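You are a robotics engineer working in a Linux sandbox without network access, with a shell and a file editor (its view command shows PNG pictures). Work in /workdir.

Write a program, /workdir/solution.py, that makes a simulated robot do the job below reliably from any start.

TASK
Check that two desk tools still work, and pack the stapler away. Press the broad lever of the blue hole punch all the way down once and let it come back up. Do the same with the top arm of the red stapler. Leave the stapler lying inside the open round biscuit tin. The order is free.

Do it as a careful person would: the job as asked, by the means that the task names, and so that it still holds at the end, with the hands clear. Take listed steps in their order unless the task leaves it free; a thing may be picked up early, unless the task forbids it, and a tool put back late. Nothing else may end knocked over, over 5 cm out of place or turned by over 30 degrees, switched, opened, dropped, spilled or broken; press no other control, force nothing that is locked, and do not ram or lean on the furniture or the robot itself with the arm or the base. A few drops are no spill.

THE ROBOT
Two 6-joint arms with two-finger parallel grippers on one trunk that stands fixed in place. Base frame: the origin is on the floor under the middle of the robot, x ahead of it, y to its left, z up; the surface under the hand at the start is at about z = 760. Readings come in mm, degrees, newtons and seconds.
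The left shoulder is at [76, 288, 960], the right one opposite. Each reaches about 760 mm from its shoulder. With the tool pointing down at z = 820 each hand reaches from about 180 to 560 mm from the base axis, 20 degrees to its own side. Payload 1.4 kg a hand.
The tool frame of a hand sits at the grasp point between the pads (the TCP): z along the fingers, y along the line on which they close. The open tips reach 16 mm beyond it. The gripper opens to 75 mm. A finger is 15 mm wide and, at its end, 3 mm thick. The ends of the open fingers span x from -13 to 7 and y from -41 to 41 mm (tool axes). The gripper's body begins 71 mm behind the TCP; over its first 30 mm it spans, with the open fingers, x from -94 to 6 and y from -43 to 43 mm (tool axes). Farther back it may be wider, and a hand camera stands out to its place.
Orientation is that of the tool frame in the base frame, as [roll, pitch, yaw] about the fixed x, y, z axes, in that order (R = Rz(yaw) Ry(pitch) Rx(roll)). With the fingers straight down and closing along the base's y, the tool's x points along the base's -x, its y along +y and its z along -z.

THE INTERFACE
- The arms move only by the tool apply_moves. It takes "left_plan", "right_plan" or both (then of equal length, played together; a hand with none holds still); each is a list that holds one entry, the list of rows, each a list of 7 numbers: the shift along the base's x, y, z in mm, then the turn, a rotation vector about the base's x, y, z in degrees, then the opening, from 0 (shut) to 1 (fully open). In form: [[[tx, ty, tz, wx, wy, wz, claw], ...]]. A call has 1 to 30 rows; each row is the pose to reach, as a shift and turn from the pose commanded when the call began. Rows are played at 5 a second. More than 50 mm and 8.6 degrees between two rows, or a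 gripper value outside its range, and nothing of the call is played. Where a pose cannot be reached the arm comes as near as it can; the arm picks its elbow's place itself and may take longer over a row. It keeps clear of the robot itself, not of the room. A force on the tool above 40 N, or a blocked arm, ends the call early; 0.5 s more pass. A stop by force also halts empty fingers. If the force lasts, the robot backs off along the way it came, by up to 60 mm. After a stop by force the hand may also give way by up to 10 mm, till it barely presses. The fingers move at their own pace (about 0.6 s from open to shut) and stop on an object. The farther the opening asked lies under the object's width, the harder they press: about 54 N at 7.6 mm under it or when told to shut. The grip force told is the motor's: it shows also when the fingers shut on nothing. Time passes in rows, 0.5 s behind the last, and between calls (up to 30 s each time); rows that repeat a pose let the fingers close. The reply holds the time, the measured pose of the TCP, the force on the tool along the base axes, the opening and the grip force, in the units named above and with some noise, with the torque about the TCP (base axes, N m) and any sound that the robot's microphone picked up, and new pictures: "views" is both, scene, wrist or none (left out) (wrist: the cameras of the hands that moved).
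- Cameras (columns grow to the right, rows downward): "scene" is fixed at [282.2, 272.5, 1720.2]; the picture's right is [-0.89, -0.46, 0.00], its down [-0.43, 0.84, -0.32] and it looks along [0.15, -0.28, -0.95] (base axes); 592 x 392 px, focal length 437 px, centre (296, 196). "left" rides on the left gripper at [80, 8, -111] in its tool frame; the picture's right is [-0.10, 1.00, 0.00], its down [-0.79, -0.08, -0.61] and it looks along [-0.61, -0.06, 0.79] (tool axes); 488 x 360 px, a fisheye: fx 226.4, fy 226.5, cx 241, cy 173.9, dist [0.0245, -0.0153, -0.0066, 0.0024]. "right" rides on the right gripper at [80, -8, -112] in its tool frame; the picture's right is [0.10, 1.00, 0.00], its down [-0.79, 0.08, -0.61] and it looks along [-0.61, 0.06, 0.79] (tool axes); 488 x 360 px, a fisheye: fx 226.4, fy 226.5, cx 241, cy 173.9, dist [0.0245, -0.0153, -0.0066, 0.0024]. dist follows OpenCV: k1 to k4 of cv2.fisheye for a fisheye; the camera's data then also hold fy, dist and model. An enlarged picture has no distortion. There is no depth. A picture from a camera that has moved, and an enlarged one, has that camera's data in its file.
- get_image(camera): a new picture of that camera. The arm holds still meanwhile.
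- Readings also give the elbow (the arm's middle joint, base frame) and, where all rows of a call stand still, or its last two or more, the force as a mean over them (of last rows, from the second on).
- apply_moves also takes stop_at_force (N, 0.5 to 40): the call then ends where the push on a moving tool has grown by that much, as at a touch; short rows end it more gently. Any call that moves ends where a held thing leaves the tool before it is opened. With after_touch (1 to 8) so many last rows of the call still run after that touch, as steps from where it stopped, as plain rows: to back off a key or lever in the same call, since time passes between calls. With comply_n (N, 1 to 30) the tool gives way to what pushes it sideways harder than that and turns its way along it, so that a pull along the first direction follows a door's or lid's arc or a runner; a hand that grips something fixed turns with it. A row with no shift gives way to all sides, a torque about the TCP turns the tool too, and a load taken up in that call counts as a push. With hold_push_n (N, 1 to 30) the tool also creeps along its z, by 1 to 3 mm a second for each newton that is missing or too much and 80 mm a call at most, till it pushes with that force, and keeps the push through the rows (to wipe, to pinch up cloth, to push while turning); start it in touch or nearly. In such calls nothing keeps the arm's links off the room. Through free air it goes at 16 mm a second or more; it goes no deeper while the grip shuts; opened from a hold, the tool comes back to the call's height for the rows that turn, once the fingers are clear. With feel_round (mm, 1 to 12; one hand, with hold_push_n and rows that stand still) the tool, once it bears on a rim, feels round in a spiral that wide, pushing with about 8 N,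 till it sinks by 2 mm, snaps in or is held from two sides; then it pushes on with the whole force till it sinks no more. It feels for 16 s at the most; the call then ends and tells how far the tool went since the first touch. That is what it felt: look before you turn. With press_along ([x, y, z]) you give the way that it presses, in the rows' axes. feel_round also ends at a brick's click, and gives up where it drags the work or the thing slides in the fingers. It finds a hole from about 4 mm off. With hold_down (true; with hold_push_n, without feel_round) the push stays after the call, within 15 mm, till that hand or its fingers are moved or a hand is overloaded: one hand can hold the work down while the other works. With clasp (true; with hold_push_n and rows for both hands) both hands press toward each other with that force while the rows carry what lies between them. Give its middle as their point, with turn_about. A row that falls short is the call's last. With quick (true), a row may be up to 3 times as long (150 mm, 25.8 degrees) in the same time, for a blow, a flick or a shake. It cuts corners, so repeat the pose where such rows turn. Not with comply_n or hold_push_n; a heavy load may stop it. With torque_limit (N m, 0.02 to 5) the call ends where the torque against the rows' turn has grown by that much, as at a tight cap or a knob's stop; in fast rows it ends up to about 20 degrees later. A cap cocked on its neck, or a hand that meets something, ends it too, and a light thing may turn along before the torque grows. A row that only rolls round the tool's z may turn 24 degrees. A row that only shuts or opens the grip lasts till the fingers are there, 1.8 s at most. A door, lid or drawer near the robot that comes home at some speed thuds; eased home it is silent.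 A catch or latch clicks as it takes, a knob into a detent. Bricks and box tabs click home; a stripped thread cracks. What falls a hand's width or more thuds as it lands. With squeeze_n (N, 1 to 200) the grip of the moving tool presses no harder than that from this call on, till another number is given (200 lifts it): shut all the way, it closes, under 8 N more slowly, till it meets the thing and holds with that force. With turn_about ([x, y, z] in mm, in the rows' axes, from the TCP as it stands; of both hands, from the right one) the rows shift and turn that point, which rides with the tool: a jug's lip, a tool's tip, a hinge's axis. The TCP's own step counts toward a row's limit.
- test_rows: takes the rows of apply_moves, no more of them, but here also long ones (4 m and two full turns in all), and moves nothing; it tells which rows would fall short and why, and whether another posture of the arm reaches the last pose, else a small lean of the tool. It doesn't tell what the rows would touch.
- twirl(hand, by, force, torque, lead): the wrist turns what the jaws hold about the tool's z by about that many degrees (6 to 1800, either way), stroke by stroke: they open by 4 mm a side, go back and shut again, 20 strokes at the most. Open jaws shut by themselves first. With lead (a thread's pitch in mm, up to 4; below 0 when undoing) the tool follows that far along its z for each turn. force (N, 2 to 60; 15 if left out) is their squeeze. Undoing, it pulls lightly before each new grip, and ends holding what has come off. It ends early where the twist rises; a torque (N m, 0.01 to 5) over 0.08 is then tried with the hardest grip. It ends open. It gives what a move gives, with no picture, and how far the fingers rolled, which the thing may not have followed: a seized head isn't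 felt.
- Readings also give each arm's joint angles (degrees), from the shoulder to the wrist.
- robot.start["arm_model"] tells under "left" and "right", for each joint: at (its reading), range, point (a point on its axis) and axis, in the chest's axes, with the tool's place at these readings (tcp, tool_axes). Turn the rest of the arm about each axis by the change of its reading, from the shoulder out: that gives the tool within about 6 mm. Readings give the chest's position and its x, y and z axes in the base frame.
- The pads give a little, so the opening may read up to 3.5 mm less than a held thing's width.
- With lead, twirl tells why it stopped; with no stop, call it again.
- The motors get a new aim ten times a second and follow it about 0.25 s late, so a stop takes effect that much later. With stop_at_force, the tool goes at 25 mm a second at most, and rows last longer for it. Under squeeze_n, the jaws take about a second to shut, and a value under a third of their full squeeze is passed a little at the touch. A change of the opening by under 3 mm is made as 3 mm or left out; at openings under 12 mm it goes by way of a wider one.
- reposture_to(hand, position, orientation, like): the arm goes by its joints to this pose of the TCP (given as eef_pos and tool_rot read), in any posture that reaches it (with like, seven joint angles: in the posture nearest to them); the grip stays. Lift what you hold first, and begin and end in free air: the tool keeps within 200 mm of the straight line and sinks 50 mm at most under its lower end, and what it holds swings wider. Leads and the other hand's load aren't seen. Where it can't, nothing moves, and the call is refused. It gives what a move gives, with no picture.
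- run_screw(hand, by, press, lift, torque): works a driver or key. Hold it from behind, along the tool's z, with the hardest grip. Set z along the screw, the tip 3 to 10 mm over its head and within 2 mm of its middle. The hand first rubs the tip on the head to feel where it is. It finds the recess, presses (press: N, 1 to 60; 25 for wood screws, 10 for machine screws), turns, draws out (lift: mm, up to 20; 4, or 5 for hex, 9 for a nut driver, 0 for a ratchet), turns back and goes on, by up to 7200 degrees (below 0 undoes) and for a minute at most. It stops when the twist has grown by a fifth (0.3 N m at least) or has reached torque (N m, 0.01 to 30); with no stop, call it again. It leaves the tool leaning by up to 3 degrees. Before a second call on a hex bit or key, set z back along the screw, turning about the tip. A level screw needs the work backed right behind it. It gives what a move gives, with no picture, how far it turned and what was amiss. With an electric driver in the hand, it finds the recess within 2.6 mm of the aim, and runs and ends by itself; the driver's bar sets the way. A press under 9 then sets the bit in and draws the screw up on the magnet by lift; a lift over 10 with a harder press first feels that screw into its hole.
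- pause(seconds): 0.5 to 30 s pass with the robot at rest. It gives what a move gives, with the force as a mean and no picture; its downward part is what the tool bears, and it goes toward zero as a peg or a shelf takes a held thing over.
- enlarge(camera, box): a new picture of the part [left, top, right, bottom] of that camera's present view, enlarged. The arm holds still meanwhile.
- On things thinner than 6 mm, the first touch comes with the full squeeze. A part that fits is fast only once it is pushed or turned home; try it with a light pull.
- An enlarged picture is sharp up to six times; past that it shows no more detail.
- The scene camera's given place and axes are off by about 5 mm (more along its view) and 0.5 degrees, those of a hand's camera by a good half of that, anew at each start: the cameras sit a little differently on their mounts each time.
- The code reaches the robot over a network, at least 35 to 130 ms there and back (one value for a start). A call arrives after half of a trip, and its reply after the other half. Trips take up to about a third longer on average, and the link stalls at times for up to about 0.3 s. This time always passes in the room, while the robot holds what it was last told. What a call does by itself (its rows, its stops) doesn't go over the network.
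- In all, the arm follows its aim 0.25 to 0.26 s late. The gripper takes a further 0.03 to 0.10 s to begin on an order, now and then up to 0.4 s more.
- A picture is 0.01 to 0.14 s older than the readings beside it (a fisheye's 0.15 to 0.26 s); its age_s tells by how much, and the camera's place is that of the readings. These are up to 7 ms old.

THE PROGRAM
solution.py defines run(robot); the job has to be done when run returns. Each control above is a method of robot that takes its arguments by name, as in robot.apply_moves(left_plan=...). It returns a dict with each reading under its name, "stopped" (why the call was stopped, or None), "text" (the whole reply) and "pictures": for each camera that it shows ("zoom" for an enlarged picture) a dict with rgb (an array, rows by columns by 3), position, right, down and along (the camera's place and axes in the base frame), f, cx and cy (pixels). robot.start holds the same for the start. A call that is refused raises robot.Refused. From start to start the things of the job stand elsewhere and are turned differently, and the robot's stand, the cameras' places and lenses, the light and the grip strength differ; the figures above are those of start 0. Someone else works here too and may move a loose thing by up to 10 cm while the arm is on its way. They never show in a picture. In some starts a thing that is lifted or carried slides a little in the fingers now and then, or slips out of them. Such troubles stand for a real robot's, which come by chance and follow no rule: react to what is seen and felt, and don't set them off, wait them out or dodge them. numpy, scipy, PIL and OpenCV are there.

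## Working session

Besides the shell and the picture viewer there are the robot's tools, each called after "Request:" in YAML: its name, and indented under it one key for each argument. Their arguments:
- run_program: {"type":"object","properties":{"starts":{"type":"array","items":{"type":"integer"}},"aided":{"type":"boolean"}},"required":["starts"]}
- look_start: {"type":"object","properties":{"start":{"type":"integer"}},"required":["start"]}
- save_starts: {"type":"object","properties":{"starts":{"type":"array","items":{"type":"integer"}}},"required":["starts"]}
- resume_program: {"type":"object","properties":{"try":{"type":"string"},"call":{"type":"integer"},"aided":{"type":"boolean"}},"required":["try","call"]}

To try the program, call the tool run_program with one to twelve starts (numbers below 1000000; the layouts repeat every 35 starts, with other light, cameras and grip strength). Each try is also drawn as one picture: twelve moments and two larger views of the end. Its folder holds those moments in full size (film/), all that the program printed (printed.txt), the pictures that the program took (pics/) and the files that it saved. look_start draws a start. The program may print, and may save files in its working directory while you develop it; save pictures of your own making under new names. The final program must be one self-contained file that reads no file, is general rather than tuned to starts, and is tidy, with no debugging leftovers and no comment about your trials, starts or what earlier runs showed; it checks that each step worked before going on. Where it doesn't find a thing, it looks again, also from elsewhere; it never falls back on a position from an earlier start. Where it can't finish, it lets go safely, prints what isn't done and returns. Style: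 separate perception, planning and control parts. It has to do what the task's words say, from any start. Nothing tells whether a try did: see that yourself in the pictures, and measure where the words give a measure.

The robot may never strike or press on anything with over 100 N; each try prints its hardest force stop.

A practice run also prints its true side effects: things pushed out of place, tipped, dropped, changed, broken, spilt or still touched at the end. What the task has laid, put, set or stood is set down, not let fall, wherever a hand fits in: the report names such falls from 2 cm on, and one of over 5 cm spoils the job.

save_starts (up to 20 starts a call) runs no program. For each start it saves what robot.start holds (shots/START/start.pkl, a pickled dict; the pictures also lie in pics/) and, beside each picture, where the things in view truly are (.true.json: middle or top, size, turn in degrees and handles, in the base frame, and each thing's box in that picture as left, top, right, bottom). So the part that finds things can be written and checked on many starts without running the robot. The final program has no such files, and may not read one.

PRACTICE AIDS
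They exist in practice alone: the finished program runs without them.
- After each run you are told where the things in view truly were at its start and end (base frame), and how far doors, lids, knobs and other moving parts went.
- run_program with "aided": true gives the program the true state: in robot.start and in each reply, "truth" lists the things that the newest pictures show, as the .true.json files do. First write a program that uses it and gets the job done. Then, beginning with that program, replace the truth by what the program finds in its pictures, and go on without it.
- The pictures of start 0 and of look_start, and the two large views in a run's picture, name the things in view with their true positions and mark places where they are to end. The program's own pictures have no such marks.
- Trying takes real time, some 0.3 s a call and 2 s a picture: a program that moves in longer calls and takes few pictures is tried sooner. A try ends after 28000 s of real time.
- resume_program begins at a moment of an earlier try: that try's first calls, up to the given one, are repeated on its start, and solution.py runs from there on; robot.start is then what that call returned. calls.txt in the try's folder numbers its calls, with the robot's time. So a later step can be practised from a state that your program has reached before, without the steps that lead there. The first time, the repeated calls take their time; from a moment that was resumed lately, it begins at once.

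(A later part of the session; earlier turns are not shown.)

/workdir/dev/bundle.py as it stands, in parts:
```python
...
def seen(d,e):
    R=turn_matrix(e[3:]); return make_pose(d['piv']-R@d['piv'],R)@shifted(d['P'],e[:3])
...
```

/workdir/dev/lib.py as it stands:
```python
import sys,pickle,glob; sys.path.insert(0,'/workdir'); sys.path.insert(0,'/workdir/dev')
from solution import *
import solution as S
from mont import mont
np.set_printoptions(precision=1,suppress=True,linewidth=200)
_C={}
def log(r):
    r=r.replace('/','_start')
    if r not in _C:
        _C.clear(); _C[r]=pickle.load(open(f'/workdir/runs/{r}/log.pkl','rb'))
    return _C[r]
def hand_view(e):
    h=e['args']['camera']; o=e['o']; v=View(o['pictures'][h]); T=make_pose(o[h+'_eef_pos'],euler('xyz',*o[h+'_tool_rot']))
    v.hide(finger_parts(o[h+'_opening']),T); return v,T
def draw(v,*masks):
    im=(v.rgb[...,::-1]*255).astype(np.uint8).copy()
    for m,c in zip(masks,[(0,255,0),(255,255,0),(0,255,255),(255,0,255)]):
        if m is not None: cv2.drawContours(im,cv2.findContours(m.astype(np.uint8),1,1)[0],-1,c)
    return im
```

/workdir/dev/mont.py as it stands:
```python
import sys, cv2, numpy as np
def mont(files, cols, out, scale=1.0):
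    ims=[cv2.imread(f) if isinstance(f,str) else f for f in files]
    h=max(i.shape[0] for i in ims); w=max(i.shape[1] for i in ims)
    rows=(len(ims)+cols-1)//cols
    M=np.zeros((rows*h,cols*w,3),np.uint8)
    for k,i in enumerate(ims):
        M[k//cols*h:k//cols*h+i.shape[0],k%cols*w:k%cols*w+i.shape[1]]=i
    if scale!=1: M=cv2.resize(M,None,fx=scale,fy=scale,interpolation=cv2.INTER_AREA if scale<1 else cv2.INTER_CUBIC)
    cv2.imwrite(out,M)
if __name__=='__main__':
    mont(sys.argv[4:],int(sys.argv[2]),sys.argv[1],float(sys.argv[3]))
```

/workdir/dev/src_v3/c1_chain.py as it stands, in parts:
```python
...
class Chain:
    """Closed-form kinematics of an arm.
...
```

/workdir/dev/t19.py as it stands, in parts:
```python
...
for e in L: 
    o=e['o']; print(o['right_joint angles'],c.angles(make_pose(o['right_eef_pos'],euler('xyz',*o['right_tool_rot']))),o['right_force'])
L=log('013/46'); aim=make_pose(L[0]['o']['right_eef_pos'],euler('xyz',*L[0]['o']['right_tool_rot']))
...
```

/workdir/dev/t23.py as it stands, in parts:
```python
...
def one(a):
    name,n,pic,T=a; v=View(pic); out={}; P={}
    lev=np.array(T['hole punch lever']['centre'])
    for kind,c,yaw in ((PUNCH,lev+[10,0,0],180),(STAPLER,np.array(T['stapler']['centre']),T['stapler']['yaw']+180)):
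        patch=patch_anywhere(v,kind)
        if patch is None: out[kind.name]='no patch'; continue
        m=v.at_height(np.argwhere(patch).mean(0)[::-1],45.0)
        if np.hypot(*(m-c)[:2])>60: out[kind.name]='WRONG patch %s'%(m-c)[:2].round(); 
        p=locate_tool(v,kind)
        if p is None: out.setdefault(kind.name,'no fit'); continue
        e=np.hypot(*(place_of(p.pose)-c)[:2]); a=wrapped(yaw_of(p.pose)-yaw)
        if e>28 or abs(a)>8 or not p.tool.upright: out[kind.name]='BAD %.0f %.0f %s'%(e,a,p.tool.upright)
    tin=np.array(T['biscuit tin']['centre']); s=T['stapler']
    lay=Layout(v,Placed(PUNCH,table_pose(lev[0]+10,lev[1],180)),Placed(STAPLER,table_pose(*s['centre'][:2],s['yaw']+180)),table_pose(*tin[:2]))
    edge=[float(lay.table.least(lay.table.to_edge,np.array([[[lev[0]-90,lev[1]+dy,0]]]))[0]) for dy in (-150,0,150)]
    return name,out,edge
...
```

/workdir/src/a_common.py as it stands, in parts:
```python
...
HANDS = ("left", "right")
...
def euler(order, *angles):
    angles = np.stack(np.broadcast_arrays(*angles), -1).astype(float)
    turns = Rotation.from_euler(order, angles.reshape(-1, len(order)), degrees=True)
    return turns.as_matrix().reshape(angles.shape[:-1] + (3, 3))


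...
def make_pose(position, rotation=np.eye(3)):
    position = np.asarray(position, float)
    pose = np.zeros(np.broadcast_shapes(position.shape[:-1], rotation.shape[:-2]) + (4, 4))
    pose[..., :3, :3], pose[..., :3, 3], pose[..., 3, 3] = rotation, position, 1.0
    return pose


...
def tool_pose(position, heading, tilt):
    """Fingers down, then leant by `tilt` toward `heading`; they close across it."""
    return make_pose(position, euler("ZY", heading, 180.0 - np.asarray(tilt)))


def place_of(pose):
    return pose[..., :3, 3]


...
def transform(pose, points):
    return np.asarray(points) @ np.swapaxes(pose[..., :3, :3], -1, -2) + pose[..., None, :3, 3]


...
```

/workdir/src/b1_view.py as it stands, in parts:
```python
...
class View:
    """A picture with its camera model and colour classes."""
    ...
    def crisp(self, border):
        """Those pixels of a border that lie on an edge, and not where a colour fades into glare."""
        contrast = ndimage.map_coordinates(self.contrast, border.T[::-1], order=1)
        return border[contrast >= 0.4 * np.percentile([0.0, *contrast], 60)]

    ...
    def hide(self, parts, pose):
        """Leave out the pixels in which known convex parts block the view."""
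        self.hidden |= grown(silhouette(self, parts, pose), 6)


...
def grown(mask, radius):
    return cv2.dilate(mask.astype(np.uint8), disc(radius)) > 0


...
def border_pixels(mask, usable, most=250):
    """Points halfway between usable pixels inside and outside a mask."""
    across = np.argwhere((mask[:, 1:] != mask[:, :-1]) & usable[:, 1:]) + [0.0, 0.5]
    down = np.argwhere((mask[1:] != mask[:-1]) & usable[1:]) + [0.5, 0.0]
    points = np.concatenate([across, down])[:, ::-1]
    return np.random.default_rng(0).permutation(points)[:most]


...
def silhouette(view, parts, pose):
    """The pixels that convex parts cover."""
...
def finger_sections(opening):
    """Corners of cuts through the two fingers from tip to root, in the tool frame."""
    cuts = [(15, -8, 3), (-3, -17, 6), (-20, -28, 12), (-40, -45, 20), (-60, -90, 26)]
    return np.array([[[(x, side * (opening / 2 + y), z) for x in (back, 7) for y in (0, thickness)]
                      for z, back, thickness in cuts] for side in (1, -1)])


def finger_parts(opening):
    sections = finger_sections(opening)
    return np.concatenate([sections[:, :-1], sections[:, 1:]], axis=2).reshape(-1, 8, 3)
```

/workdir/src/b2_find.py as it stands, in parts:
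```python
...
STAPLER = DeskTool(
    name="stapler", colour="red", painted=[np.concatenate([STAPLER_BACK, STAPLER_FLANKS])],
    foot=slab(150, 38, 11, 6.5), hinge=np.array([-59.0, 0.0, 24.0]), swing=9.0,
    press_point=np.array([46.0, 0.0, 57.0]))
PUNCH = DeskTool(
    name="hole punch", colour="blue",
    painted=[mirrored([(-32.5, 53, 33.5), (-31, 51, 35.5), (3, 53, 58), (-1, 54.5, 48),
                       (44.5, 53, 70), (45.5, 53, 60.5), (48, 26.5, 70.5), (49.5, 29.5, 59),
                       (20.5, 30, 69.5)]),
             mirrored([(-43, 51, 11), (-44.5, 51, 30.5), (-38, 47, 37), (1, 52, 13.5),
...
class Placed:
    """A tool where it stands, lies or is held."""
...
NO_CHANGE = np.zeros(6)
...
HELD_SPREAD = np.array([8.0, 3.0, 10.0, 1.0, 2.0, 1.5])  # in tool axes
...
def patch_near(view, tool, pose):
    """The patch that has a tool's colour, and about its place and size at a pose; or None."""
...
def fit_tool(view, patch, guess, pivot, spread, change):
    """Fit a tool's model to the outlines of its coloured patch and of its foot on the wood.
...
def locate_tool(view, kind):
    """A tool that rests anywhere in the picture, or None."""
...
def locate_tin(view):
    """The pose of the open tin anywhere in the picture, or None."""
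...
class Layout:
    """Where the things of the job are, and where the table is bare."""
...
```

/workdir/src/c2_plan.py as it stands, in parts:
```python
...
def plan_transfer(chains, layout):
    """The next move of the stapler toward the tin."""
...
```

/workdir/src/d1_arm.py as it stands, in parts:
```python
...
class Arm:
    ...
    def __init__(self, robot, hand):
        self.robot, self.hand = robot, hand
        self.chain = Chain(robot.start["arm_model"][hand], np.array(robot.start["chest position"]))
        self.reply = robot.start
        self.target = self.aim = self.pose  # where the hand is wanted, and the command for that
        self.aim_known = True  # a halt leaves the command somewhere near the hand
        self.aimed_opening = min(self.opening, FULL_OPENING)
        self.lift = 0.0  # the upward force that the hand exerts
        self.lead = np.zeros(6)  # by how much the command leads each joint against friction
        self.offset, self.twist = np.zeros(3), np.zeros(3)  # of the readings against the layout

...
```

```bash
cd /workdir/dev && cat > t29.py <<'EOF'
from lib import *
import json
from PIL import Image
st=pickle.load(open('/workdir/shots/10025/start.pkl','rb'))
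def cam(p): return make_pose(p['position'],np.array([p['right'],p['down'],p['along']]).T)
T0=make_pose(st['right_eef_pos'],euler('xyz',*st['right_tool_rot']))
M=np.linalg.inv(cam(st['pictures']['right']))@T0
D='/workdir/runs/039_start10025/pics/'
def pic(n):
    p=json.load(open(D+n+'.json')); p['rgb']=np.array(Image.open(D+n+'.png').convert('RGB')); return p
scene=View(pic('073_scene'))
lay=Layout(scene,locate_tool(View(pic('074_zoom')),PUNCH),locate_tool(View(pic('075_zoom')),STAPLER),locate_tin(scene))
chains={h:Chain(st['arm_model'][h],np.array(st['chest position'])) for h in HANDS}
tr=plan_transfer(chains,lay); print(tr.hand,tr.grip)
ims=[]
for n in (101,137,141,145,152,195,199,202,209,212,215,220):
    p=pic(f'{n}_right'); v=View(p); T=cam(p)@M
    u,_,w=np.linalg.svd(T[:3,:3]); T[:3,:3]=u@w
    op=34.5
    v.hide(finger_parts(op),T); v.hide([finger_sections(op).reshape(-1,3)],T)
    pl=Placed(STAPLER,T@np.linalg.inv(tr.grip),False)
    ex=silhouette(v,STAPLER.painted,pl.pose)
    patch=patch_near(v,STAPLER,pl.pose)
    if patch is None: print(n,'no patch',ex.sum(),(ex&~v.hidden).sum()); ims.append(draw(v,ex,v.masks['red'],v.hidden)); continue
    s=fit_tool(v,patch,pl,T,HELD_SPREAD,NO_CHANGE)
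    b=border_pixels(patch,~v.hidden)
    print(n,ex.sum(),patch.sum(),len(b),len(v.crisp(b)),s.change,round(s.misfit,2))
    ims.append(draw(v,silhouette(v,STAPLER.painted,s.pose),patch,v.hidden,ex))
mont([i[80:260,150:350] for i in ims],4,'m1.png',1.7)
EOF
python3 t29.py
```

```text
right [[ 0.8 -0.  -0.6 15. ]
 [-0.  -1.   0.   0. ]
 [-0.6  0.  -0.8 36. ]
 [ 0.   0.   0.   1. ]]
101 4262 4288 0 0 [0. 0. 0. 0. 0. 0.] 4.0
137 4229 4395 24 24 [ 1.4  1.7 -6.2  0.1  0.   0.3] 0.53
141 4247 4474 26 22 [ 3.6  1.4 -4.5  0.2 -0.2  0. ] 1.31
145 4247 4364 18 17 [ 0.9  1.4 -4.9  0.1  0.   0.2] 0.6
152 4247 4219 16 16 [ 2.8  1.2 -3.4  0.1 -0.1  0.1] 1.17
195 4236 4522 37 37 [ 2.6  1.6 -5.5  0.1 -0.2  0.2] 0.55
199 4236 4545 37 28 [ 2.9  2.1 -6.3  0.2 -0.1  0.3] 0.4
202 4236 4429 31 31 [ 2.2  1.5 -4.7  0.1 -0.1  0.2] 0.46
209 4236 4266 29 29 [ 1.8  1.6 -5.4  0.1 -0.1  0.3] 0.54
212 4247 4287 26 26 [ 1.6  1.4 -4.6  0.1 -0.1  0.2] 0.52
215 4247 4311 29 29 [ 2.   1.3 -4.1  0.1 -0.1  0.2] 0.58
220 4247 4372 32 32 [ 2.4  1.9 -5.9  0.1 -0.1  0.3] 0.41
```

```bash
cd /workdir/dev && grep -l "HELD_SPREAD" *.py; ls ../runs/*/log.pkl | sed 's/.*runs\///; s/_start.*//' | uniq -c; grep -n "note(" ../src/d2_job.py; cat note.py wrap.py; head -c 2500 ../runs/033_start100/notes.txt; cat ed.py
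```

```text
final_v1.py
final_v2.py
final_v3.py
final_v4.py
t17.py
t29.py
      1 002
      1 003
      1 004
      6 005
      3 006
      8 007
     10 008
      6 009
      8 010
      8 011
      4 012
      3 013
      1 014
      8 015
      3 016
      4 017
     12 018
      1 024
      3 028
      3 031
     10 033
      1 034
      1 035
      1 036
      1 037
58:            note("  push", force, depth, np.array(arm.reply[arm.hand + "_force"]), (place_of(arm.pose) - place_of(touch))[:2], turn_between(touch, arm.pose), TRUTH(placed.tool))
91:            note("TROUBLE in carry", trouble, self.arm.opening, TRUTH(None))
108:        note("closed", arm.opening, place_of(arm.pose) - place_of(target), turn_between(target, arm.pose))
125:        note("held", place_of(self.grip) - place_of(self.transfer.grip), self.arm.opening, TRUTH(None))
218:        note("survey", [np.r_[p[:2, 3], yaw_of(p)] for p in (punch.pose, stapler.pose, tin)], stapler.tool.resting_on)
262:                note("SETBACK", trouble)
NOTES=[]
def note(*a):
    def f(x):
        if isinstance(x,np.ndarray): return np.array2string(x,precision=1,suppress_small=True,max_line_width=200)
        if isinstance(x,(float,np.floating)): return '%.2f'%x
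        if isinstance(x,(list,tuple)): return '['+' '.join(f(y) for y in x)+']'
        return str(x)
    NOTES.append(('%3d '%(len(LOG)-1) if 'LOG' in globals() else '')+' '.join(f(x) for x in a))

_run=run
def TRUTH(tool):
    T=_tap.T
    if not T: return ''
    if tool is None: t=T['stapler']; return (t['centre'],t['yaw'],t['tilt'],t['foot_top_z'])
    return T['stapler arm' if tool is STAPLER else 'hole punch lever']['now']
def run(robot):
    global _tap
    import traceback
    _tap=Tap(robot)
    try: _run(_tap)
    except Exception: print(traceback.format_exc()[-500:])
    finally:
        _tap.save(); open('notes.txt','w').write('\n'.join(NOTES)+'\n')
def _record(name):
    f=globals()[name]
    def g(view,*a):
        if LOG: LOG[-1].setdefault('fits',[]).append((name,[(x.tool.name,x.tool.upright,x.pose) if isinstance(x,Placed) else x for x in a]))
        return f(view,*a)
    globals()[name]=g
for _n in('sight_tool','sight_tin'): _record(_n)
DeskTool.upright=property(lambda s:s.resting_on=="foot")
def patch_anywhere(v,kind): return next((p for c,p in patches_anywhere(v,kind) if c!="black"),None)
  4   locate hole punch 2.49
  4   locate hole punch 0.29
  4   locate hole punch 2.91
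  4   locate hole punch 2.43
  5   locate stapler 0.54
  5   locate stapler 0.24
  5   locate stapler 2.53
  5   locate stapler 2.50
  5   locate stapler 2.13
  5   locate stapler 2.44
  5   locate tin 0.22
  5 survey [[ 480.   -97.9 -179.8] [ 395.7 -351.8  -95.9] [434.   82.7   0. ]] True
  5 options [[1.35 right True] [12.19 right False] [3.18 right False]]
  5 plan right [ 0.  0. 34.] [ 26.8   0.  -50.3] [434.   82.7 764. ] 50.00 True
  9 sight stapler [ 7.5 -6.2  3.5  0.9 -2.8  0.4] 0.70
 10   miss [-0.4 -2.3  1.4] [0. 0. 0. 0. 0. 0.]
 11   miss [ 0.7 -0.6  1.8] [-0.3 -0.4  0.3 -0.3  0.  -0.3]
 13 sight stapler [ 7.8 -8.4  3.9  0.4 -2.6  0.1] 0.68
 14   miss [ 1.5 -0.1  2.3] [-0.3 -0.4  0.3 -0.3  0.  -0.3]
 17 sight stapler [-2.5 -0.8 -0.8  0.1 -1.4  0.5] 0.75
 18   miss [-3.5  0.2 -5.8] [-0.3 -0.4  0.3 -0.3  0.  -0.3]
 19   miss [ 0.9 -0.1  0.3] [-0.2  0.4  0.3 -0.1  0.2 -0.3]
 21 sight stapler [-4.6 -1.4 -1.7 -0.9 -1.1  0.3] 1.12
 23 closed 34.70 [-0.4 -0.3 -0.5] [-0.  -0.2  0. ]
 25 sight stapler [-0.9 -2.9  1.  -0.1 -1.1  0.4] 0.37
 25 held [-1.3  2.9  0.4] 34.70 [[404.00 -353.00 776.00] 83.00 1 [760.00 793.00]]
 26   miss [1.9 1.3 4.4] [0. 0. 0. 0. 0. 0.]
 27   miss [-0.2  0.7  0.8] [-0.1 -0.4 -0.4  0.6 -0.7 -0.1]
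 29 sight stapler [-1.  -3.4  0.6 -0.2 -1.6  0.7] 0.37
 29 held [-1.1  3.4  0. ] 34.70 [[407.00 -352.00 800.00] 83.00 1 [783.00 818.00]]
 30 DROP -5 [[408.00 -352.00 851.00] 83.00 1 [834.00 869.00]]
 32 TROUBLE in carry dropped on purpose 40.30 [[404.00 -394.00 776.00] 85.00 0 [760.00 792.00]]
 33 SETBACK dropped on purpose
 37   locate hole punch 2.50
 37   locate hole punch 0.29
 37   locate hole punch 2.87
 37   locate hole punch 2.43
 38   locate stapler 0.59
 38   locate stapler 0.26
 38   locate stapler 2.53
 38   locate stapler 2.32
 38   locate stapler 2.31
 38   locate stapler 2.49
 38   locate tin 0.22
 38 survey [[ 480.   -97.9 -179.8] [ 394.9 -392.8  -94.5] [434.1  82.7   0. ]] True
 38 options [[1.18 right True] [12.19 right False] [3.18 right False]]
 38 plan right [ 0.  0. 34.] [ 26.8   0.  -50.3] [434.1  82.7 764. ] 50.00 True
 42 sight stapler [ 9.1 -9.3  4.4  0.2 -2.5 -0. ] 0.94
 43   miss [-6.9  0.9 -8.1] [0. 0. 0. 0. 0. 0.]
 44   miss [-2.   1.7 -3.3] [-0.2  0.6  0.6  0.1 -0.5 -0.4]
 45   miss [-1.6  0.8 -2.8] [-0.3  0.9  0.7  0.2 -1.1 -0.5]
 47 sight stapler [  7.4 -11.7   4.7   0.2  -3.    0. ] 0.91
 48   miss [1.2 0.7 2.2] [-0.3 class F:
    def __init__(s,n): s.n='/workdir/src/'+n+'.py'; s.s=open(s.n).read()
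    def __enter__(s): return s
    def __exit__(s,t,*a):
        if t is None: open(s.n,'w').write(s.s)
    def sub(s,a,b):
        assert a in s.s,a
        s.s=s.s.replace(a,b)
    def cut(s,a,b,new):
        i=s.s.index(a); j=s.s.index(b,i) if b else len(s.s); s.s=s.s[:i]+new+s.s[j:]
```

```bash
cd /workdir/dev && cat > t30.py <<'EOF'
from lib import *
import json,os
from PIL import Image
cases=[]
if not os.path.exists('held.pkl'):
    for f in sorted(glob.glob('/workdir/runs/*/log.pkl')):
        r=f.split('/')[-2]
        if r[:3]<'009' or r[:3]>'033': continue
        try: L=log(r)
        except Exception as e: print(r,e); continue
        for i,e in enumerate(L):
            for name,a in e.get('fits',[]):
                if name=='sight_tool' and len(a)>2 and abs(a[2][1]-3.0)<1e-6 and a[0][2]:
                    h=e['args']['camera']; o=e['o']
                    cases.append((r,i,o['pictures'][h],a[1],o[h+'_opening'],a[0][2] if False else a[0]))
                    break
    pickle.dump(cases,open('held.pkl','wb'))
EOF
sed -i 's/ and a\[0\]\[2\]:/ and a[0][1]:/; s/a\[0\]\[2\] if False else a\[0\]/a[0][2]/' t30.py
cat >> t30.py <<'EOF'
cases=pickle.load(open('held.pkl','rb'))
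st=pickle.load(open('/workdir/shots/10025/start.pkl','rb'))
def cam(p): return make_pose(p['position'],np.array([p['right'],p['down'],p['along']]).T)
M=np.linalg.inv(cam(st['pictures']['right']))@make_pose(st['right_eef_pos'],euler('xyz',*st['right_tool_rot']))
D='/workdir/runs/039_start10025/pics/'
for n in (101,137,141,145,152,195,199,202,209,212,215,220):
    p=json.load(open(D+f'{n}_right.json')); p['rgb']=np.array(Image.open(D+f'{n}_right.png').convert('RGB'))
    T=cam(p)@M; u,_,w=np.linalg.svd(T[:3,:3]); T[:3,:3]=u@w
    cases.append(('039_start10025',n,p,T,34.7,T@np.linalg.inv(tool_pose([15,0,35.95],180,35))))
def one(c):
    r,i,p,T,op,P=c
    g=np.linalg.inv(P)@T; tilt=np.degrees(np.arcsin(-g[2,0])); out=[r,i,round(tilt),round(g[0,3]),round(g[0,0])]
    for new in (0,1):
        v=View(p); v.hide(finger_parts(op),T); v.hide([finger_sections(op).reshape(-1,3)],T)
        if new:
            lev=transform(np.linalg.inv(g),STAPLER.painted[0])
            v.hidden&=~grown(silhouette(v,[lev[lev[:,0]>15]],T),10)
        pl=Placed(STAPLER,P,False); patch=patch_near(v,STAPLER,P)
        if patch is None: out+=[-1,np.zeros(3),9]; continue
        s=fit_tool(v,patch,pl,T,HELD_SPREAD,NO_CHANGE)
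        out+=[len(border_pixels(patch,~v.hidden)),place_of(np.linalg.inv(s.pose)@T)-place_of(g),s.misfit]
    return out
from multiprocessing import Pool
R=Pool(4).map(one,cases)
from itertools import groupby
for k,G in groupby(R,key=lambda o:(o[0],o[2],o[3],o[4])):
    G=list(G)
    f=lambda j:'n>=%3d z %5.1f..%5.1f mis<=%.2f'%(min(o[j] for o in G),min(o[j+1][2] for o in G),max(o[j+1][2] for o in G),max(o[j+2] for o in G))
    print('%-16s tilt %3d along %3d dir %2d (%2d) | %s | %s'%(*k,len(G),f(5),f(8)))
EOF
time python3 t30.py > o1.txt; sort -k3,3n o1.txt | awk '$3>=21 || NR%6==0'; wc -l o1.txt
```

```text
011_start35      tilt   7 along   0 dir -1 ( 2) | n>=250 z  -6.2.. -5.2 mis<=0.26 | n>=250 z  -6.2.. -5.2 mis<=0.26
031_start23      tilt   7 along   0 dir  1 ( 3) | n>=250 z  -0.4.. -0.3 mis<=0.34 | n>=250 z  -0.3.. -0.2 mis<=0.33
010_start39      tilt   8 along  -2 dir -1 ( 1) | n>=250 z  -2.8.. -2.8 mis<=0.29 | n>=250 z  -2.8.. -2.8 mis<=0.29
012_start42      tilt  14 along   0 dir  1 ( 1) | n>=250 z  -1.6.. -1.6 mis<=0.29 | n>=250 z  -1.4.. -1.4 mis<=0.28
017_start74      tilt  14 along   0 dir -1 ( 1) | n>=250 z  -4.1.. -4.1 mis<=0.29 | n>=250 z  -4.1.. -4.1 mis<=0.29
031_start4070    tilt  14 along   0 dir  1 ( 3) | n>=240 z  -7.1.. -2.5 mis<=0.42 | n>=250 z  -6.4.. -2.6 mis<=0.43
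010_start19      tilt  16 along   0 dir  1 ( 1) | n>=250 z   0.7..  0.7 mis<=0.35 | n>=250 z   1.3..  1.3 mis<=0.34
009_start14      tilt  21 along   0 dir -1 ( 1) | n>=250 z  -1.9.. -1.9 mis<=0.34 | n>=250 z  -1.9.. -1.9 mis<=0.34
009_start15      tilt  21 along   0 dir  1 ( 1) | n>=250 z  -1.8.. -1.8 mis<=0.37 | n>=250 z  -1.9.. -1.9 mis<=0.39
010_start15      tilt  21 along   0 dir  1 ( 1) | n>=250 z  -1.8.. -1.8 mis<=0.35 | n>=250 z  -1.8.. -1.8 mis<=0.35
010_start19      tilt  21 along   0 dir  1 ( 1) | n>=240 z  -3.7.. -3.7 mis<=0.37 | n>=250 z  -3.0.. -3.0 mis<=0.37
010_start19      tilt  21 along   0 dir  1 ( 2) | n>=240 z  -1.5.. -1.2 mis<=0.42 | n>=250 z  -0.9.. -0.6 mis<=0.42
010_start19      tilt  21 along  -1 dir  1 ( 1) | n>=245 z  -1.6.. -1.6 mis<=0.45 | n>=250 z  -1.1.. -1.1 mis<=0.43
010_start37      tilt  21 along   2 dir -1 ( 1) | n>=250 z  -1.8.. -1.8 mis<=0.33 | n>=250 z  -1.8.. -1.8 mis<=0.33
011_start15      tilt  21 along   0 dir  1 ( 2) | n>=225 z  -3.9.. -3.8 mis<=0.37 | n>=250 z  -3.6.. -3.5 mis<=0.37
015_start48      tilt  21 along -15 dir -1 ( 7) | n>=216 z  -1.1..  1.1 mis<=0.40 | n>=216 z  -1.1..  1.1 mis<=0.40
015_start52      tilt  21 along   0 dir -1 ( 2) | n>=250 z  -5.1.. -5.1 mis<=0.32 | n>=250 z  -5.1.. -5.1 mis<=0.32
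018_start80      tilt  21 along   0 dir  1 ( 2) | n>=220 z  -4.7.. -4.5 mis<=0.40 | n>=250 z  -4.3.. -4.2 mis<=0.36
018_start80      tilt  21 along   0 dir -1 ( 7) | n>=250 z  -5.3.. -2.9 mis<=0.37 | n>=250 z  -5.3.. -2.9 mis<=0.37
018_start83      tilt  21 along   0 dir -1 ( 7) | n>=250 z  -4.0.. -2.5 mis<=0.36 | n>=250 z  -4.0.. -2.5 mis<=0.36
009_start14      tilt  22 along   0 dir -1 ( 2) | n>=250 z  -2.9.. -0.9 mis<=0.41 | n>=250 z  -2.9.. -0.9 mis<=0.41
009_start14      tilt  22 along  -1 dir -1 ( 1) | n>=250 z  -3.2.. -3.2 mis<=0.27 | n>=250 z  -3.2.. -3.2 mis<=0.27
010_start15      tilt  22 along  -3 dir  1 ( 1) | n>=250 z  -0.6.. -0.6 mis<=0.36 | n>=250 z  -0.6.. -0.6 mis<=0.36
010_start37      tilt  22 along   2 dir -1 ( 1) | n>=250 z  -2.0.. -2.0 mis<=0.30 | n>=250 z  -2.0.. -2.0 mis<=0.30
010_start37      tilt  22 along   3 dir -1 ( 1) | n>=250 z  -4.1.. -4.1 mis<=0.35 | n>=250 z  -4.1.. -4.1 mis<=0.35
010_start39      tilt  22 along   2 dir -1 ( 2) | n>=250 z  -2.5.. -2.3 mis<=0.32 | n>=250 z  -2.5.. -2.3 mis<=0.32
009_start7       tilt  23 along  -1 dir  1 ( 1) | n>=250 z  -2.9.. -2.9 mis<=0.38 | n>=250 z  -3.2.. -3.2 mis<=0.38
010_start39      tilt  23 along   2 dir -1 ( 1) | n>=250 z  -2.4.. -2.4 mis<=0.29 | n>=250 z  -2.4.. -2.4 mis<=0.29
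009_start13      tilt  24 along   0 dir -1 ( 2) | n>=250 z  -3.0.. -2.6 mis<=0.31 | n>=250 z  -3.0.. -2.6 mis<=0.31
010_start37      tilt  25 along   2 dir -1 ( 1) | n>=250 z  -4.4.. -4.4 mis<=0.34 | n>=250 z  -4.4.. -4.4 mis<=0.34
009_start13      tilt  28 along   0 dir -1 ( 1) | n>=250 z  -3.7.. -3.7 mis<=0.38 | n>=250 z  -3.7.. -3.7 mis<=0.38
009_start15      tilt  28 along   0 dir -1 ( 1) | n>=250 z  -6.9.. -6.9 mis<=0.35 | n>=250 z  -6.9.. -6.9 mis<=0.35
009_start7       tilt  28 along   0 dir -1 ( 1) | n>=250 z  -4.3.. -4.3 mis<=0.39 | n>=250 z  -4.3.. -4.3 mis<=0.39
010_start17      tilt  28 along   0 dir  1 ( 1) | n>=185 z -10.2..-10.2 mis<=0.55 | n>=227 z -10.7..-10.7 mis<=0.53
010_start17      tilt  28 along   0 dir  1 ( 1) | n>=185 z -11.7..-11.7 mis<=0.49 | n>=207 z -12.7..-12.7 mis<=0.46
010_start17      tilt  28 along   0 dir  1 ( 1) | n>=189 z -12.2..-12.2 mis<=0.56 | n>=206 z -12.5..-12.5 mis<=0.53
010_start17      tilt  28 along   0 dir  1 ( 1) | n>=195 z  -6.3.. -6.3 mis<=0.55 | n>=250 z  -4.7.. -4.7 mis<=0.72
010_start17      tilt  28 along   0 dir -1 ( 1) | n>=250 z  -3.2.. -3.2 mis<=0.37 | n>=250 z  -3.2.. -3.2 mis<=0.37
010_start17      tilt  28 along  -1 dir  1 ( 1) | n>=179 z  -1.6.. -1.6 mis<=0.59 | n>=250 z  -3.2.. -3.2 mis<=0.67
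010_start37      tilt  28 along   0 dir -1 ( 1) | n>=250 z  -0.4.. -0.4 mis<=0.37 | n>=250 z  -0.4.. -0.4 mis<=0.37
010_start39      tilt  28 along   0 dir -1 ( 1) | n>=250 z  -4.0.. -4.0 mis<=0.44 | n>=250 z  -4.0.. -4.0 mis<=0.44
010_start39      tilt  28 along   2 dir -1 ( 2) | n>=250 z  -4.7.. -3.2 mis<=0.48 | n>=250 z  -4.7.. -3.2 mis<=0.48
011_start17      tilt  28 along   0 dir  1 ( 9) | n>=166 z  -8.6..  0.1 mis<=0.60 | n>=216 z  -8.9..  3.4 mis<=0.82
011_start17      tilt  28 along   0 dir -1 ( 2) | n>=250 z  -4.4.. -4.1 mis<=0.39 | n>=250 z  -4.4.. -4.1 mis<=0.39
011_start19      tilt  28 along   0 dir  1 ( 7) | n>=224 z   0.8..  2.4 mis<=0.50 | n>=250 z   1.0..  1.6 mis<=0.51
013_start46      tilt  28 along   0 dir  1 (11) | n>=184 z  -3.0.. 24.3 mis<=0.47 | n>=250 z  -2.9.. 23.9 mis<=0.47
015_start49      tilt  28 along   0 dir -1 ( 7) | n>=250 z  -6.1.. -2.2 mis<=0.41 | n>=250 z  -6.1.. -2.2 mis<=0.41
015_start52      tilt  28 along   0 dir  1 ( 7) | n>=181 z  -4.6.. -4.0 mis<=0.58 | n>=246 z  -2.8.. -1.5 mis<=1.40
018_start84      tilt  28 along   0 dir  1 ( 7) | n>=178 z  -5.6.. -4.0 mis<=0.40 | n>=240 z  -5.3.. -4.1 mis<=0.38
018_start86      tilt  28 along   0 dir -1 ( 7) | n>=250 z  -2.7..  3.3 mis<=0.48 | n>=250 z  -2.7..  3.3 mis<=0.48
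024_start28      tilt  28 along   0 dir -1 ( 7) | n>=250 z  -5.2.. -3.2 mis<=0.41 | n>=250 z  -5.2.. -3.2 mis<=0.41
031_start30      tilt  28 along   0 dir -1 ( 3) | n>=250 z   1.3..  1.5 mis<=0.44 | n>=250 z   1.3..  1.5 mis<=0.44
033_start100     tilt  28 along   0 dir -1 ( 9) | n>=250 z   0.0..  5.1 mis<=0.55 | n>=250 z   0.0..  5.1 mis<=0.55
033_start107     tilt  28 along   0 dir  1 ( 9) | n>=200 z  -2.8.. 22.7 mis<=0.43 | n>=250 z  -2.0.. 23.4 mis<=0.48
033_start109     tilt  28 along   0 dir  1 ( 2) | n>=204 z  -5.2.. -4.8 mis<=0.58 | n>=250 z  -4.6.. -4.5 mis<=0.53
033_start109     tilt  28 along   0 dir  1 ( 7) | n>=195 z  -5.2.. -3.6 mis<=0.69 | n>=250 z  -4.8.. -2.5 mis<=0.64
009_start15      tilt  29 along  -4 dir  1 ( 1) | n>=249 z  -3.2.. -3.2 mis<=0.45 | n>=250 z  -4.2.. -4.2 mis<=0.45
010_start39      tilt  29 along   3 dir -1 ( 1) | n>=250 z  -3.0.. -3.0 mis<=0.44 | n>=250 z  -3.0.. -3.0 mis<=0.44
009_start14      tilt  30 along  -2 dir -1 ( 1) | n>=250 z  -4.2.. -4.2 mis<=0.50 | n>=250 z  -4.2.. -4.2 mis<=0.50
010_start16      tilt  30 along   0 dir -1 ( 2) | n>=250 z  -1.9.. -1.9 mis<=0.36 | n>=250 z  -1.9.. -1.9 mis<=0.36
010_start17      tilt  30 along  -4 dir  1 ( 1) | n>=191 z  -1.5.. -1.5 mis<=0.46 | n>=250 z  -4.3.. -4.3 mis<=0.56
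010_start37      tilt  30 along   2 dir -1 ( 2) | n>=250 z  -2.9.. -0.2 mis<=0.38 | n>=250 z  -2.9.. -0.2 mis<=0.38
009_start13      tilt  31 along   0 dir -1 ( 1) | n>=250 z   0.2..  0.2 mis<=0.47 | n>=250 z   0.2..  0.2 mis<=0.47
009_start13      tilt  31 along   1 dir -1 ( 2) | n>=250 z  -3.3.. -3.1 mis<=0.44 | n>=250 z  -3.3.. -3.1 mis<=0.44
009_start14      tilt  31 along  -2 dir -1 ( 1) | n>=250 z  -4.3.. -4.3 mis<=0.50 | n>=250 z  -4.3.. -4.3 mis<=0.50
009_start7       tilt  31 along   0 dir -1 ( 1) | n>=250 z  -3.7.. -3.7 mis<=0.47 | n>=250 z  -3.7.. -3.7 mis<=0.47
009_start7       tilt  31 along  -1 dir -1 ( 2) | n>=250 z  -4.5.. -3.8 mis<=0.43 | n>=250 z  -4.5.. -3.8 mis<=0.43
010_start15      tilt  31 along   3 dir -1 ( 1) | n>=250 z  -1.7.. -1.7 mis<=0.30 | n>=250 z  -1.7.. -1.7 mis<=0.30
010_start17      tilt  31 along   0 dir  1 ( 1) | n>=196 z  -3.0.. -3.0 mis<=0.53 | n>=250 z  -4.3.. -4.3 mis<=0.53
010_start17      tilt  31 along   0 dir -1 ( 1) | n>=250 z  15.3.. 15.3 mis<=0.36 | n>=250 z  15.3.. 15.3 mis<=0.36
010_start17      tilt  31 along  -2 dir  1 ( 2) | n>=190 z  -2.0.. -1.2 mis<=0.51 | n>=250 z  -1.1.. -0.9 mis<=0.78
010_start15      tilt  32 along   4 dir -1 ( 1) | n>=250 z  -2.3.. -2.3 mis<=0.34 | n>=250 z  -2.3.. -2.3 mis<=0.34
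010_start18      tilt  32 along  -3 dir -1 ( 1) | n>=248 z  -1.2.. -1.2 mis<=0.34 | n>=248 z  -1.2.. -1.2 mis<=0.34
010_start16      tilt  33 along  -1 dir -1 ( 1) | n>=250 z  -3.3.. -3.3 mis<=0.48 | n>=250 z  -3.3.. -3.3 mis<=0.48
010_start17      tilt  33 along  -4 dir  1 ( 1) | n>=181 z  -2.3.. -2.3 mis<=0.55 | n>=250 z  -4.3.. -4.3 mis<=0.66
009_start16      tilt  35 along -11 dir -1 ( 1) | n>=205 z  -0.9.. -0.9 mis<=0.41 | n>=213 z  -1.0.. -1.0 mis<=0.40
009_start16      tilt  35 along -12 dir -1 ( 2) | n>=206 z  -2.0.. -1.6 mis<=0.45 | n>=210 z  -1.9.. -1.6 mis<=0.44
009_start16      tilt  35 along -15 dir -1 ( 1) | n>=218 z  -1.2.. -1.2 mis<=0.54 | n>=218 z  -1.2.. -1.2 mis<=0.54
009_start6       tilt  35 along   0 dir -1 ( 1) | n>=250 z  -4.1.. -4.1 mis<=0.35 | n>=250 z  -4.1.. -4.1 mis<=0.35
010_start15      tilt  35 along   0 dir -1 ( 1) | n>=250 z  -4.6.. -4.6 mis<=0.43 | n>=250 z  -4.6.. -4.6 mis<=0.43
010_start15      tilt  35 along   4 dir -1 ( 1) | n>=250 z  -2.6.. -2.6 mis<=0.36 | n>=250 z  -2.6.. -2.6 mis<=0.36
010_start16      tilt  35 along   0 dir -1 ( 1) | n>=250 z  -6.9.. -6.9 mis<=0.44 | n>=250 z  -6.9.. -6.9 mis<=0.44
010_start18      tilt  35 along   0 dir -1 ( 1) | n>=248 z  -6.5.. -6.5 mis<=0.40 | n>=248 z  -6.5.. -6.5 mis<=0.40
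010_start35      tilt  35 along   0 dir  1 ( 5) | n>=137 z  -3.0.. -0.7 mis<=0.48 | n>=250 z  -6.9.. -1.8 mis<=0.51
011_start15      tilt  35 along   0 dir -1 ( 7) | n>=250 z  -7.3.. -5.8 mis<=0.50 | n>=250 z  -7.3.. -5.8 mis<=0.50
011_start16      tilt  35 along   0 dir  1 ( 7) | n>=160 z  -6.8.. -6.1 mis<=0.70 | n>=241 z  -5.5.. -2.3 mis<=0.88
011_start35      tilt  35 along   0 dir  1 ( 7) | n>=161 z  -0.9.. -0.3 mis<=0.61 | n>=250 z  -2.7.. -0.8 mis<=0.66
011_start36      tilt  35 along   0 dir -1 ( 7) | n>=250 z  -5.6.. -2.6 mis<=0.47 | n>=250 z  -5.6.. -2.6 mis<=0.47
011_start38      tilt  35 along   0 dir  1 ( 7) | n>=160 z  -4.6.. -2.0 mis<=0.84 | n>=250 z  -6.5.. -3.7 mis<=0.74
011_start40      tilt  35 along   0 dir  1 ( 7) | n>=163 z  -1.6.. -0.6 mis<=0.77 | n>=250 z  -3.1.. -1.7 mis<=0.81
012_start41      tilt  35 along   0 dir -1 ( 1) | n>=250 z  -3.1.. -3.1 mis<=0.42 | n>=250 z  -3.1.. -3.1 mis<=0.42
012_start44      tilt  35 along   0 dir  1 ( 1) | n>=161 z  -1.9.. -1.9 mis<=0.35 | n>=250 z  -2.8.. -2.8 mis<=0.43
013_start45      tilt  35 along   0 dir -1 ( 7) | n>=250 z  -2.5.. -0.8 mis<=0.48 | n>=250 z  -2.5.. -0.8 mis<=0.48
013_start47      tilt  35 along   0 dir -1 ( 7) | n>=250 z  -1.9.. -0.8 mis<=0.47 | n>=250 z  -1.9.. -0.8 mis<=0.47
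015_start46      tilt  35 along   0 dir -1 ( 7) | n>=250 z  -5.9.. -2.7 mis<=0.49 | n>=250 z  -5.9.. -2.7 mis<=0.49
015_start51      tilt  35 along   0 dir -1 ( 7) | n>=250 z  -3.8.. -2.8 mis<=0.56 | n>=250 z  -3.8.. -2.8 mis<=0.56
015_start53      tilt  35 along   0 dir -1 ( 7) | n>=250 z  -1.1..  7.0 mis<=0.56 | n>=250 z  -1.1..  7.0 mis<=0.56
015_start54      tilt  35 along   0 dir  1 ( 7) | n>=161 z  -2.6.. -1.2 mis<=0.75 | n>=250 z  -3.6.. -1.4 mis<=0.82
016_start46      tilt  35 along   0 dir  1 (14) | n>= 94 z  -9.5..  0.2 mis<=0.52 | n>=205 z  -6.2..  3.4 mis<=0.81
016_start70      tilt  35 along   0 dir  1 (14) | n>=120 z  -3.6..  0.4 mis<=0.77 | n>=250 z  -3.5..  1.1 mis<=0.96
016_start71      tilt  35 along   0 dir -1 (14) | n>=250 z  -2.3..  2.4 mis<=0.46 | n>=250 z  -2.3..  2.4 mis<=0.46
017_start73      tilt  35 along   0 dir  1 ( 1) | n>=138 z  -3.9.. -3.9 mis<=0.38 | n>=250 z  -5.5.. -5.5 mis<=0.51
017_start76      tilt  35 along   0 dir -1 ( 1) | n>=250 z  -2.9.. -2.9 mis<=0.37 | n>=250 z  -2.9.. -2.9 mis<=0.37
018_start75      tilt  35 along   0 dir  1 ( 9) | n>=123 z  -4.2.. -1.8 mis<=0.67 | n>=250 z  -5.0.. -2.7 mis<=0.83
018_start77      tilt  35 along   0 dir -1 ( 7) | n>=250 z  -1.7..  1.2 mis<=0.52 | n>=250 z  -1.7..  1.2 mis<=0.52
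018_start78      tilt  35 along   0 dir  1 ( 9) | n>=143 z  -4.9.. 13.6 mis<=1.19 | n>=224 z  -5.6.. 14.0 mis<=0.86
018_start79      tilt  35 along   0 dir -1 ( 7) | n>=250 z  -1.9.. -0.5 mis<=0.48 | n>=250 z  -1.9.. -0.5 mis<=0.48
018_start81      tilt  35 along   0 dir -1 ( 7) | n>=250 z  -4.3.. -0.8 mis<=0.45 | n>=250 z  -4.3.. -0.8 mis<=0.45
018_start82      tilt  35 along   0 dir  1 ( 7) | n>=124 z  -5.3.. -2.3 mis<=1.14 | n>=247 z  -7.3.. -5.9 mis<=0.92
018_start85      tilt  35 along   0 dir -1 ( 7) | n>=250 z  -2.3.. -0.4 mis<=0.54 | n>=250 z  -2.3.. -0.4 mis<=0.54
018_start87      tilt  35 along   0 dir  1 ( 7) | n>=136 z  -3.0.. -1.4 mis<=0.88 | n>=250 z  -3.9.. -2.6 mis<=1.00
018_start87      tilt  35 along   0 dir -1 ( 2) | n>=250 z  -3.0.. -2.6 mis<=0.46 | n>=250 z  -3.0.. -2.6 mis<=0.46
031_start23      tilt  35 along   0 dir -1 ( 7) | n>=250 z  -1.6..  2.1 mis<=0.59 | n>=250 z  -1.6..  2.1 mis<=0.59
031_start4070    tilt  35 along   0 dir -1 ( 2) | n>=250 z  -2.8..  0.1 mis<=0.41 | n>=250 z  -2.8..  0.1 mis<=0.41
033_start101     tilt  35 along   0 dir -1 (11) | n>=250 z  -4.4.. 19.6 mis<=0.55 | n>=250 z  -4.4.. 19.6 mis<=0.55
033_start102     tilt  35 along   0 dir -1 ( 9) | n>=250 z  -1.8..  1.0 mis<=0.45 | n>=250 z  -1.8..  1.0 mis<=0.45
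033_start103     tilt  35 along -15 dir -1 ( 9) | n>=169 z  -3.4.. -1.6 mis<=0.49 | n>=178 z  -3.5.. -1.7 mis<=0.47
033_start104     tilt  35 along   0 dir  1 ( 9) | n>=161 z  -4.0.. 17.7 mis<=1.12 | n>=250 z  -4.4.. 18.4 mis<=1.00
033_start106     tilt  35 along   0 dir -1 (11) | n>=250 z  -1.3..  3.0 mis<=0.49 | n>=250 z  -1.3..  3.0 mis<=0.49
033_start108     tilt  35 along   0 dir  1 ( 9) | n>=114 z -10.2.. -1.6 mis<=1.03 | n>=250 z  -6.3.. -1.2 mis<=1.15
039_start10025   tilt  35 along  15 dir  1 (12) | n>=  0 z  -4.3.. -0.0 mis<=4.00 | n>=143 z  -5.1.. -2.3 mis<=0.70
010_start18      tilt  36 along  -2 dir -1 ( 2) | n>=244 z  -2.8.. -1.2 mis<=0.46 | n>=244 z  -2.8.. -1.2 mis<=0.46
009_start15      tilt  37 along   0 dir -1 ( 1) | n>=250 z  -4.1.. -4.1 mis<=0.46 | n>=250 z  -4.1.. -4.1 mis<=0.46
010_start16      tilt  37 along   0 dir -1 ( 2) | n>=250 z  -4.4.. -3.9 mis<=0.53 | n>=250 z  -4.4.. -3.9 mis<=0.53
009_start15      tilt  38 along   1 dir -1 ( 1) | n>=250 z  -3.9.. -3.9 mis<=0.49 | n>=250 z  -3.9.. -3.9 mis<=0.49
009_start16      tilt  38 along -12 dir -1 ( 2) | n>=206 z  -1.7.. -1.1 mis<=0.48 | n>=211 z  -1.8.. -1.3 mis<=0.48
009_start6       tilt  38 along  -2 dir -1 ( 1) | n>=250 z  -4.9.. -4.9 mis<=0.62 | n>=250 z  -4.9.. -4.9 mis<=0.62
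009_start7       tilt  38 along  -1 dir -1 ( 1) | n>=250 z  -4.8.. -4.8 mis<=0.76 | n>=250 z  -4.8.. -4.8 mis<=0.76
010_start16      tilt  38 along   0 dir -1 ( 1) | n>=250 z  -4.1.. -4.1 mis<=0.54 | n>=250 z  -4.1.. -4.1 mis<=0.54
009_start15      tilt  39 along   0 dir -1 ( 1) | n>=250 z  -4.0.. -4.0 mis<=0.49 | n>=250 z  -4.0.. -4.0 mis<=0.49
009_start15      tilt  39 along   1 dir -1 ( 1) | n>=250 z  -4.0.. -4.0 mis<=0.54 | n>=250 z  -4.0.. -4.0 mis<=0.54
009_start15      tilt  39 along  -1 dir -1 ( 1) | n>=250 z  -3.9.. -3.9 mis<=0.52 | n>=250 z  -3.9.. -3.9 mis<=0.52
009_start7       tilt  39 along  -1 dir -1 ( 1) | n>=250 z  -4.1.. -4.1 mis<=0.71 | n>=250 z  -4.1.. -4.1 mis<=0.71
010_start18      tilt  40 along  -2 dir -1 ( 2) | n>=243 z  -3.3.. -3.1 mis<=0.55 | n>=243 z  -3.3.. -3.1 mis<=0.55
010_start18      tilt  40 along  -3 dir -1 ( 1) | n>=247 z  -3.7.. -3.7 mis<=0.57 | n>=247 z  -3.7.. -3.7 mis<=0.57
009_start6       tilt  41 along  -2 dir -1 ( 1) | n>=250 z   0.5..  0.5 mis<=0.68 | n>=250 z   0.5..  0.5 mis<=0.68
010_start15      tilt  41 along   3 dir -1 ( 1) | n>=250 z  -4.1.. -4.1 mis<=0.56 | n>=250 z  -4.1.. -4.1 mis<=0.56
010_start15      tilt  41 along   4 dir -1 ( 1) | n>=250 z  -3.9.. -3.9 mis<=0.50 | n>=250 z  -3.9.. -3.9 mis<=0.50
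010_start15      tilt  41 along   4 dir -1 ( 1) | n>=250 z  -4.3.. -4.3 mis<=0.58 | n>=250 z  -4.3.. -4.3 mis<=0.58
009_start6       tilt  42 along   0 dir -1 ( 1) | n>=250 z  -0.3.. -0.3 mis<=0.62 | n>=250 z  -0.3.. -0.3 mis<=0.62
009_start6       tilt  42 along  -1 dir -1 ( 1) | n>=250 z  -4.5.. -4.5 mis<=0.47 | n>=250 z  -4.5.. -4.5 mis<=0.47
009_start6       tilt  43 along   0 dir -1 ( 1) | n>=250 z  -4.0.. -4.0 mis<=0.48 | n>=250 z  -4.0.. -4.0 mis<=0.48
179 o1.txt
real	0m27.935s
user	0m48.625s
sys	0m2.614s
```

```bash
cd /workdir/dev && cat > t31.py <<'EOF'
from lib import *
cases=pickle.load(open('held.pkl','rb'))
out=[]
for r,i,p,T,op,P in cases:
    g=np.linalg.inv(P)@T
    if g[0,0]<0 or -g[2,0]<0.4 or r<'011': continue
    v=View(p); v.hide(finger_parts(op),T); v.hide([finger_sections(op).reshape(-1,3)],T)
    lev=transform(np.linalg.inv(g),STAPLER.painted[0])
    v.hidden&=~grown(silhouette(v,[lev[lev[:,0]>15]],T),10)
    pl=Placed(STAPLER,P,False); patch=patch_near(v,STAPLER,P)
    s=fit_tool(v,patch,pl,T,HELD_SPREAD,NO_CHANGE)
    im=draw(v,silhouette(v,STAPLER.painted,s.pose),patch,v.hidden)[80:250,150:340].copy()
    cv2.putText(im,f'{r[:3]}/{r[9:]} {s.misfit:.2f}',(2,12),0,0.4,(255,255,255))
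    out.append((s.misfit,r,im))
out.sort(key=lambda o:-o[0]); seen={}; ims=[]
for m,r,im in out:
    seen[r]=seen.get(r,0)+1
    if seen[r]<=2: ims.append(im)
mont(ims[:8],4,'m1.png',1.6)
EOF
python3 t31.py
```

```text
(no output)
```

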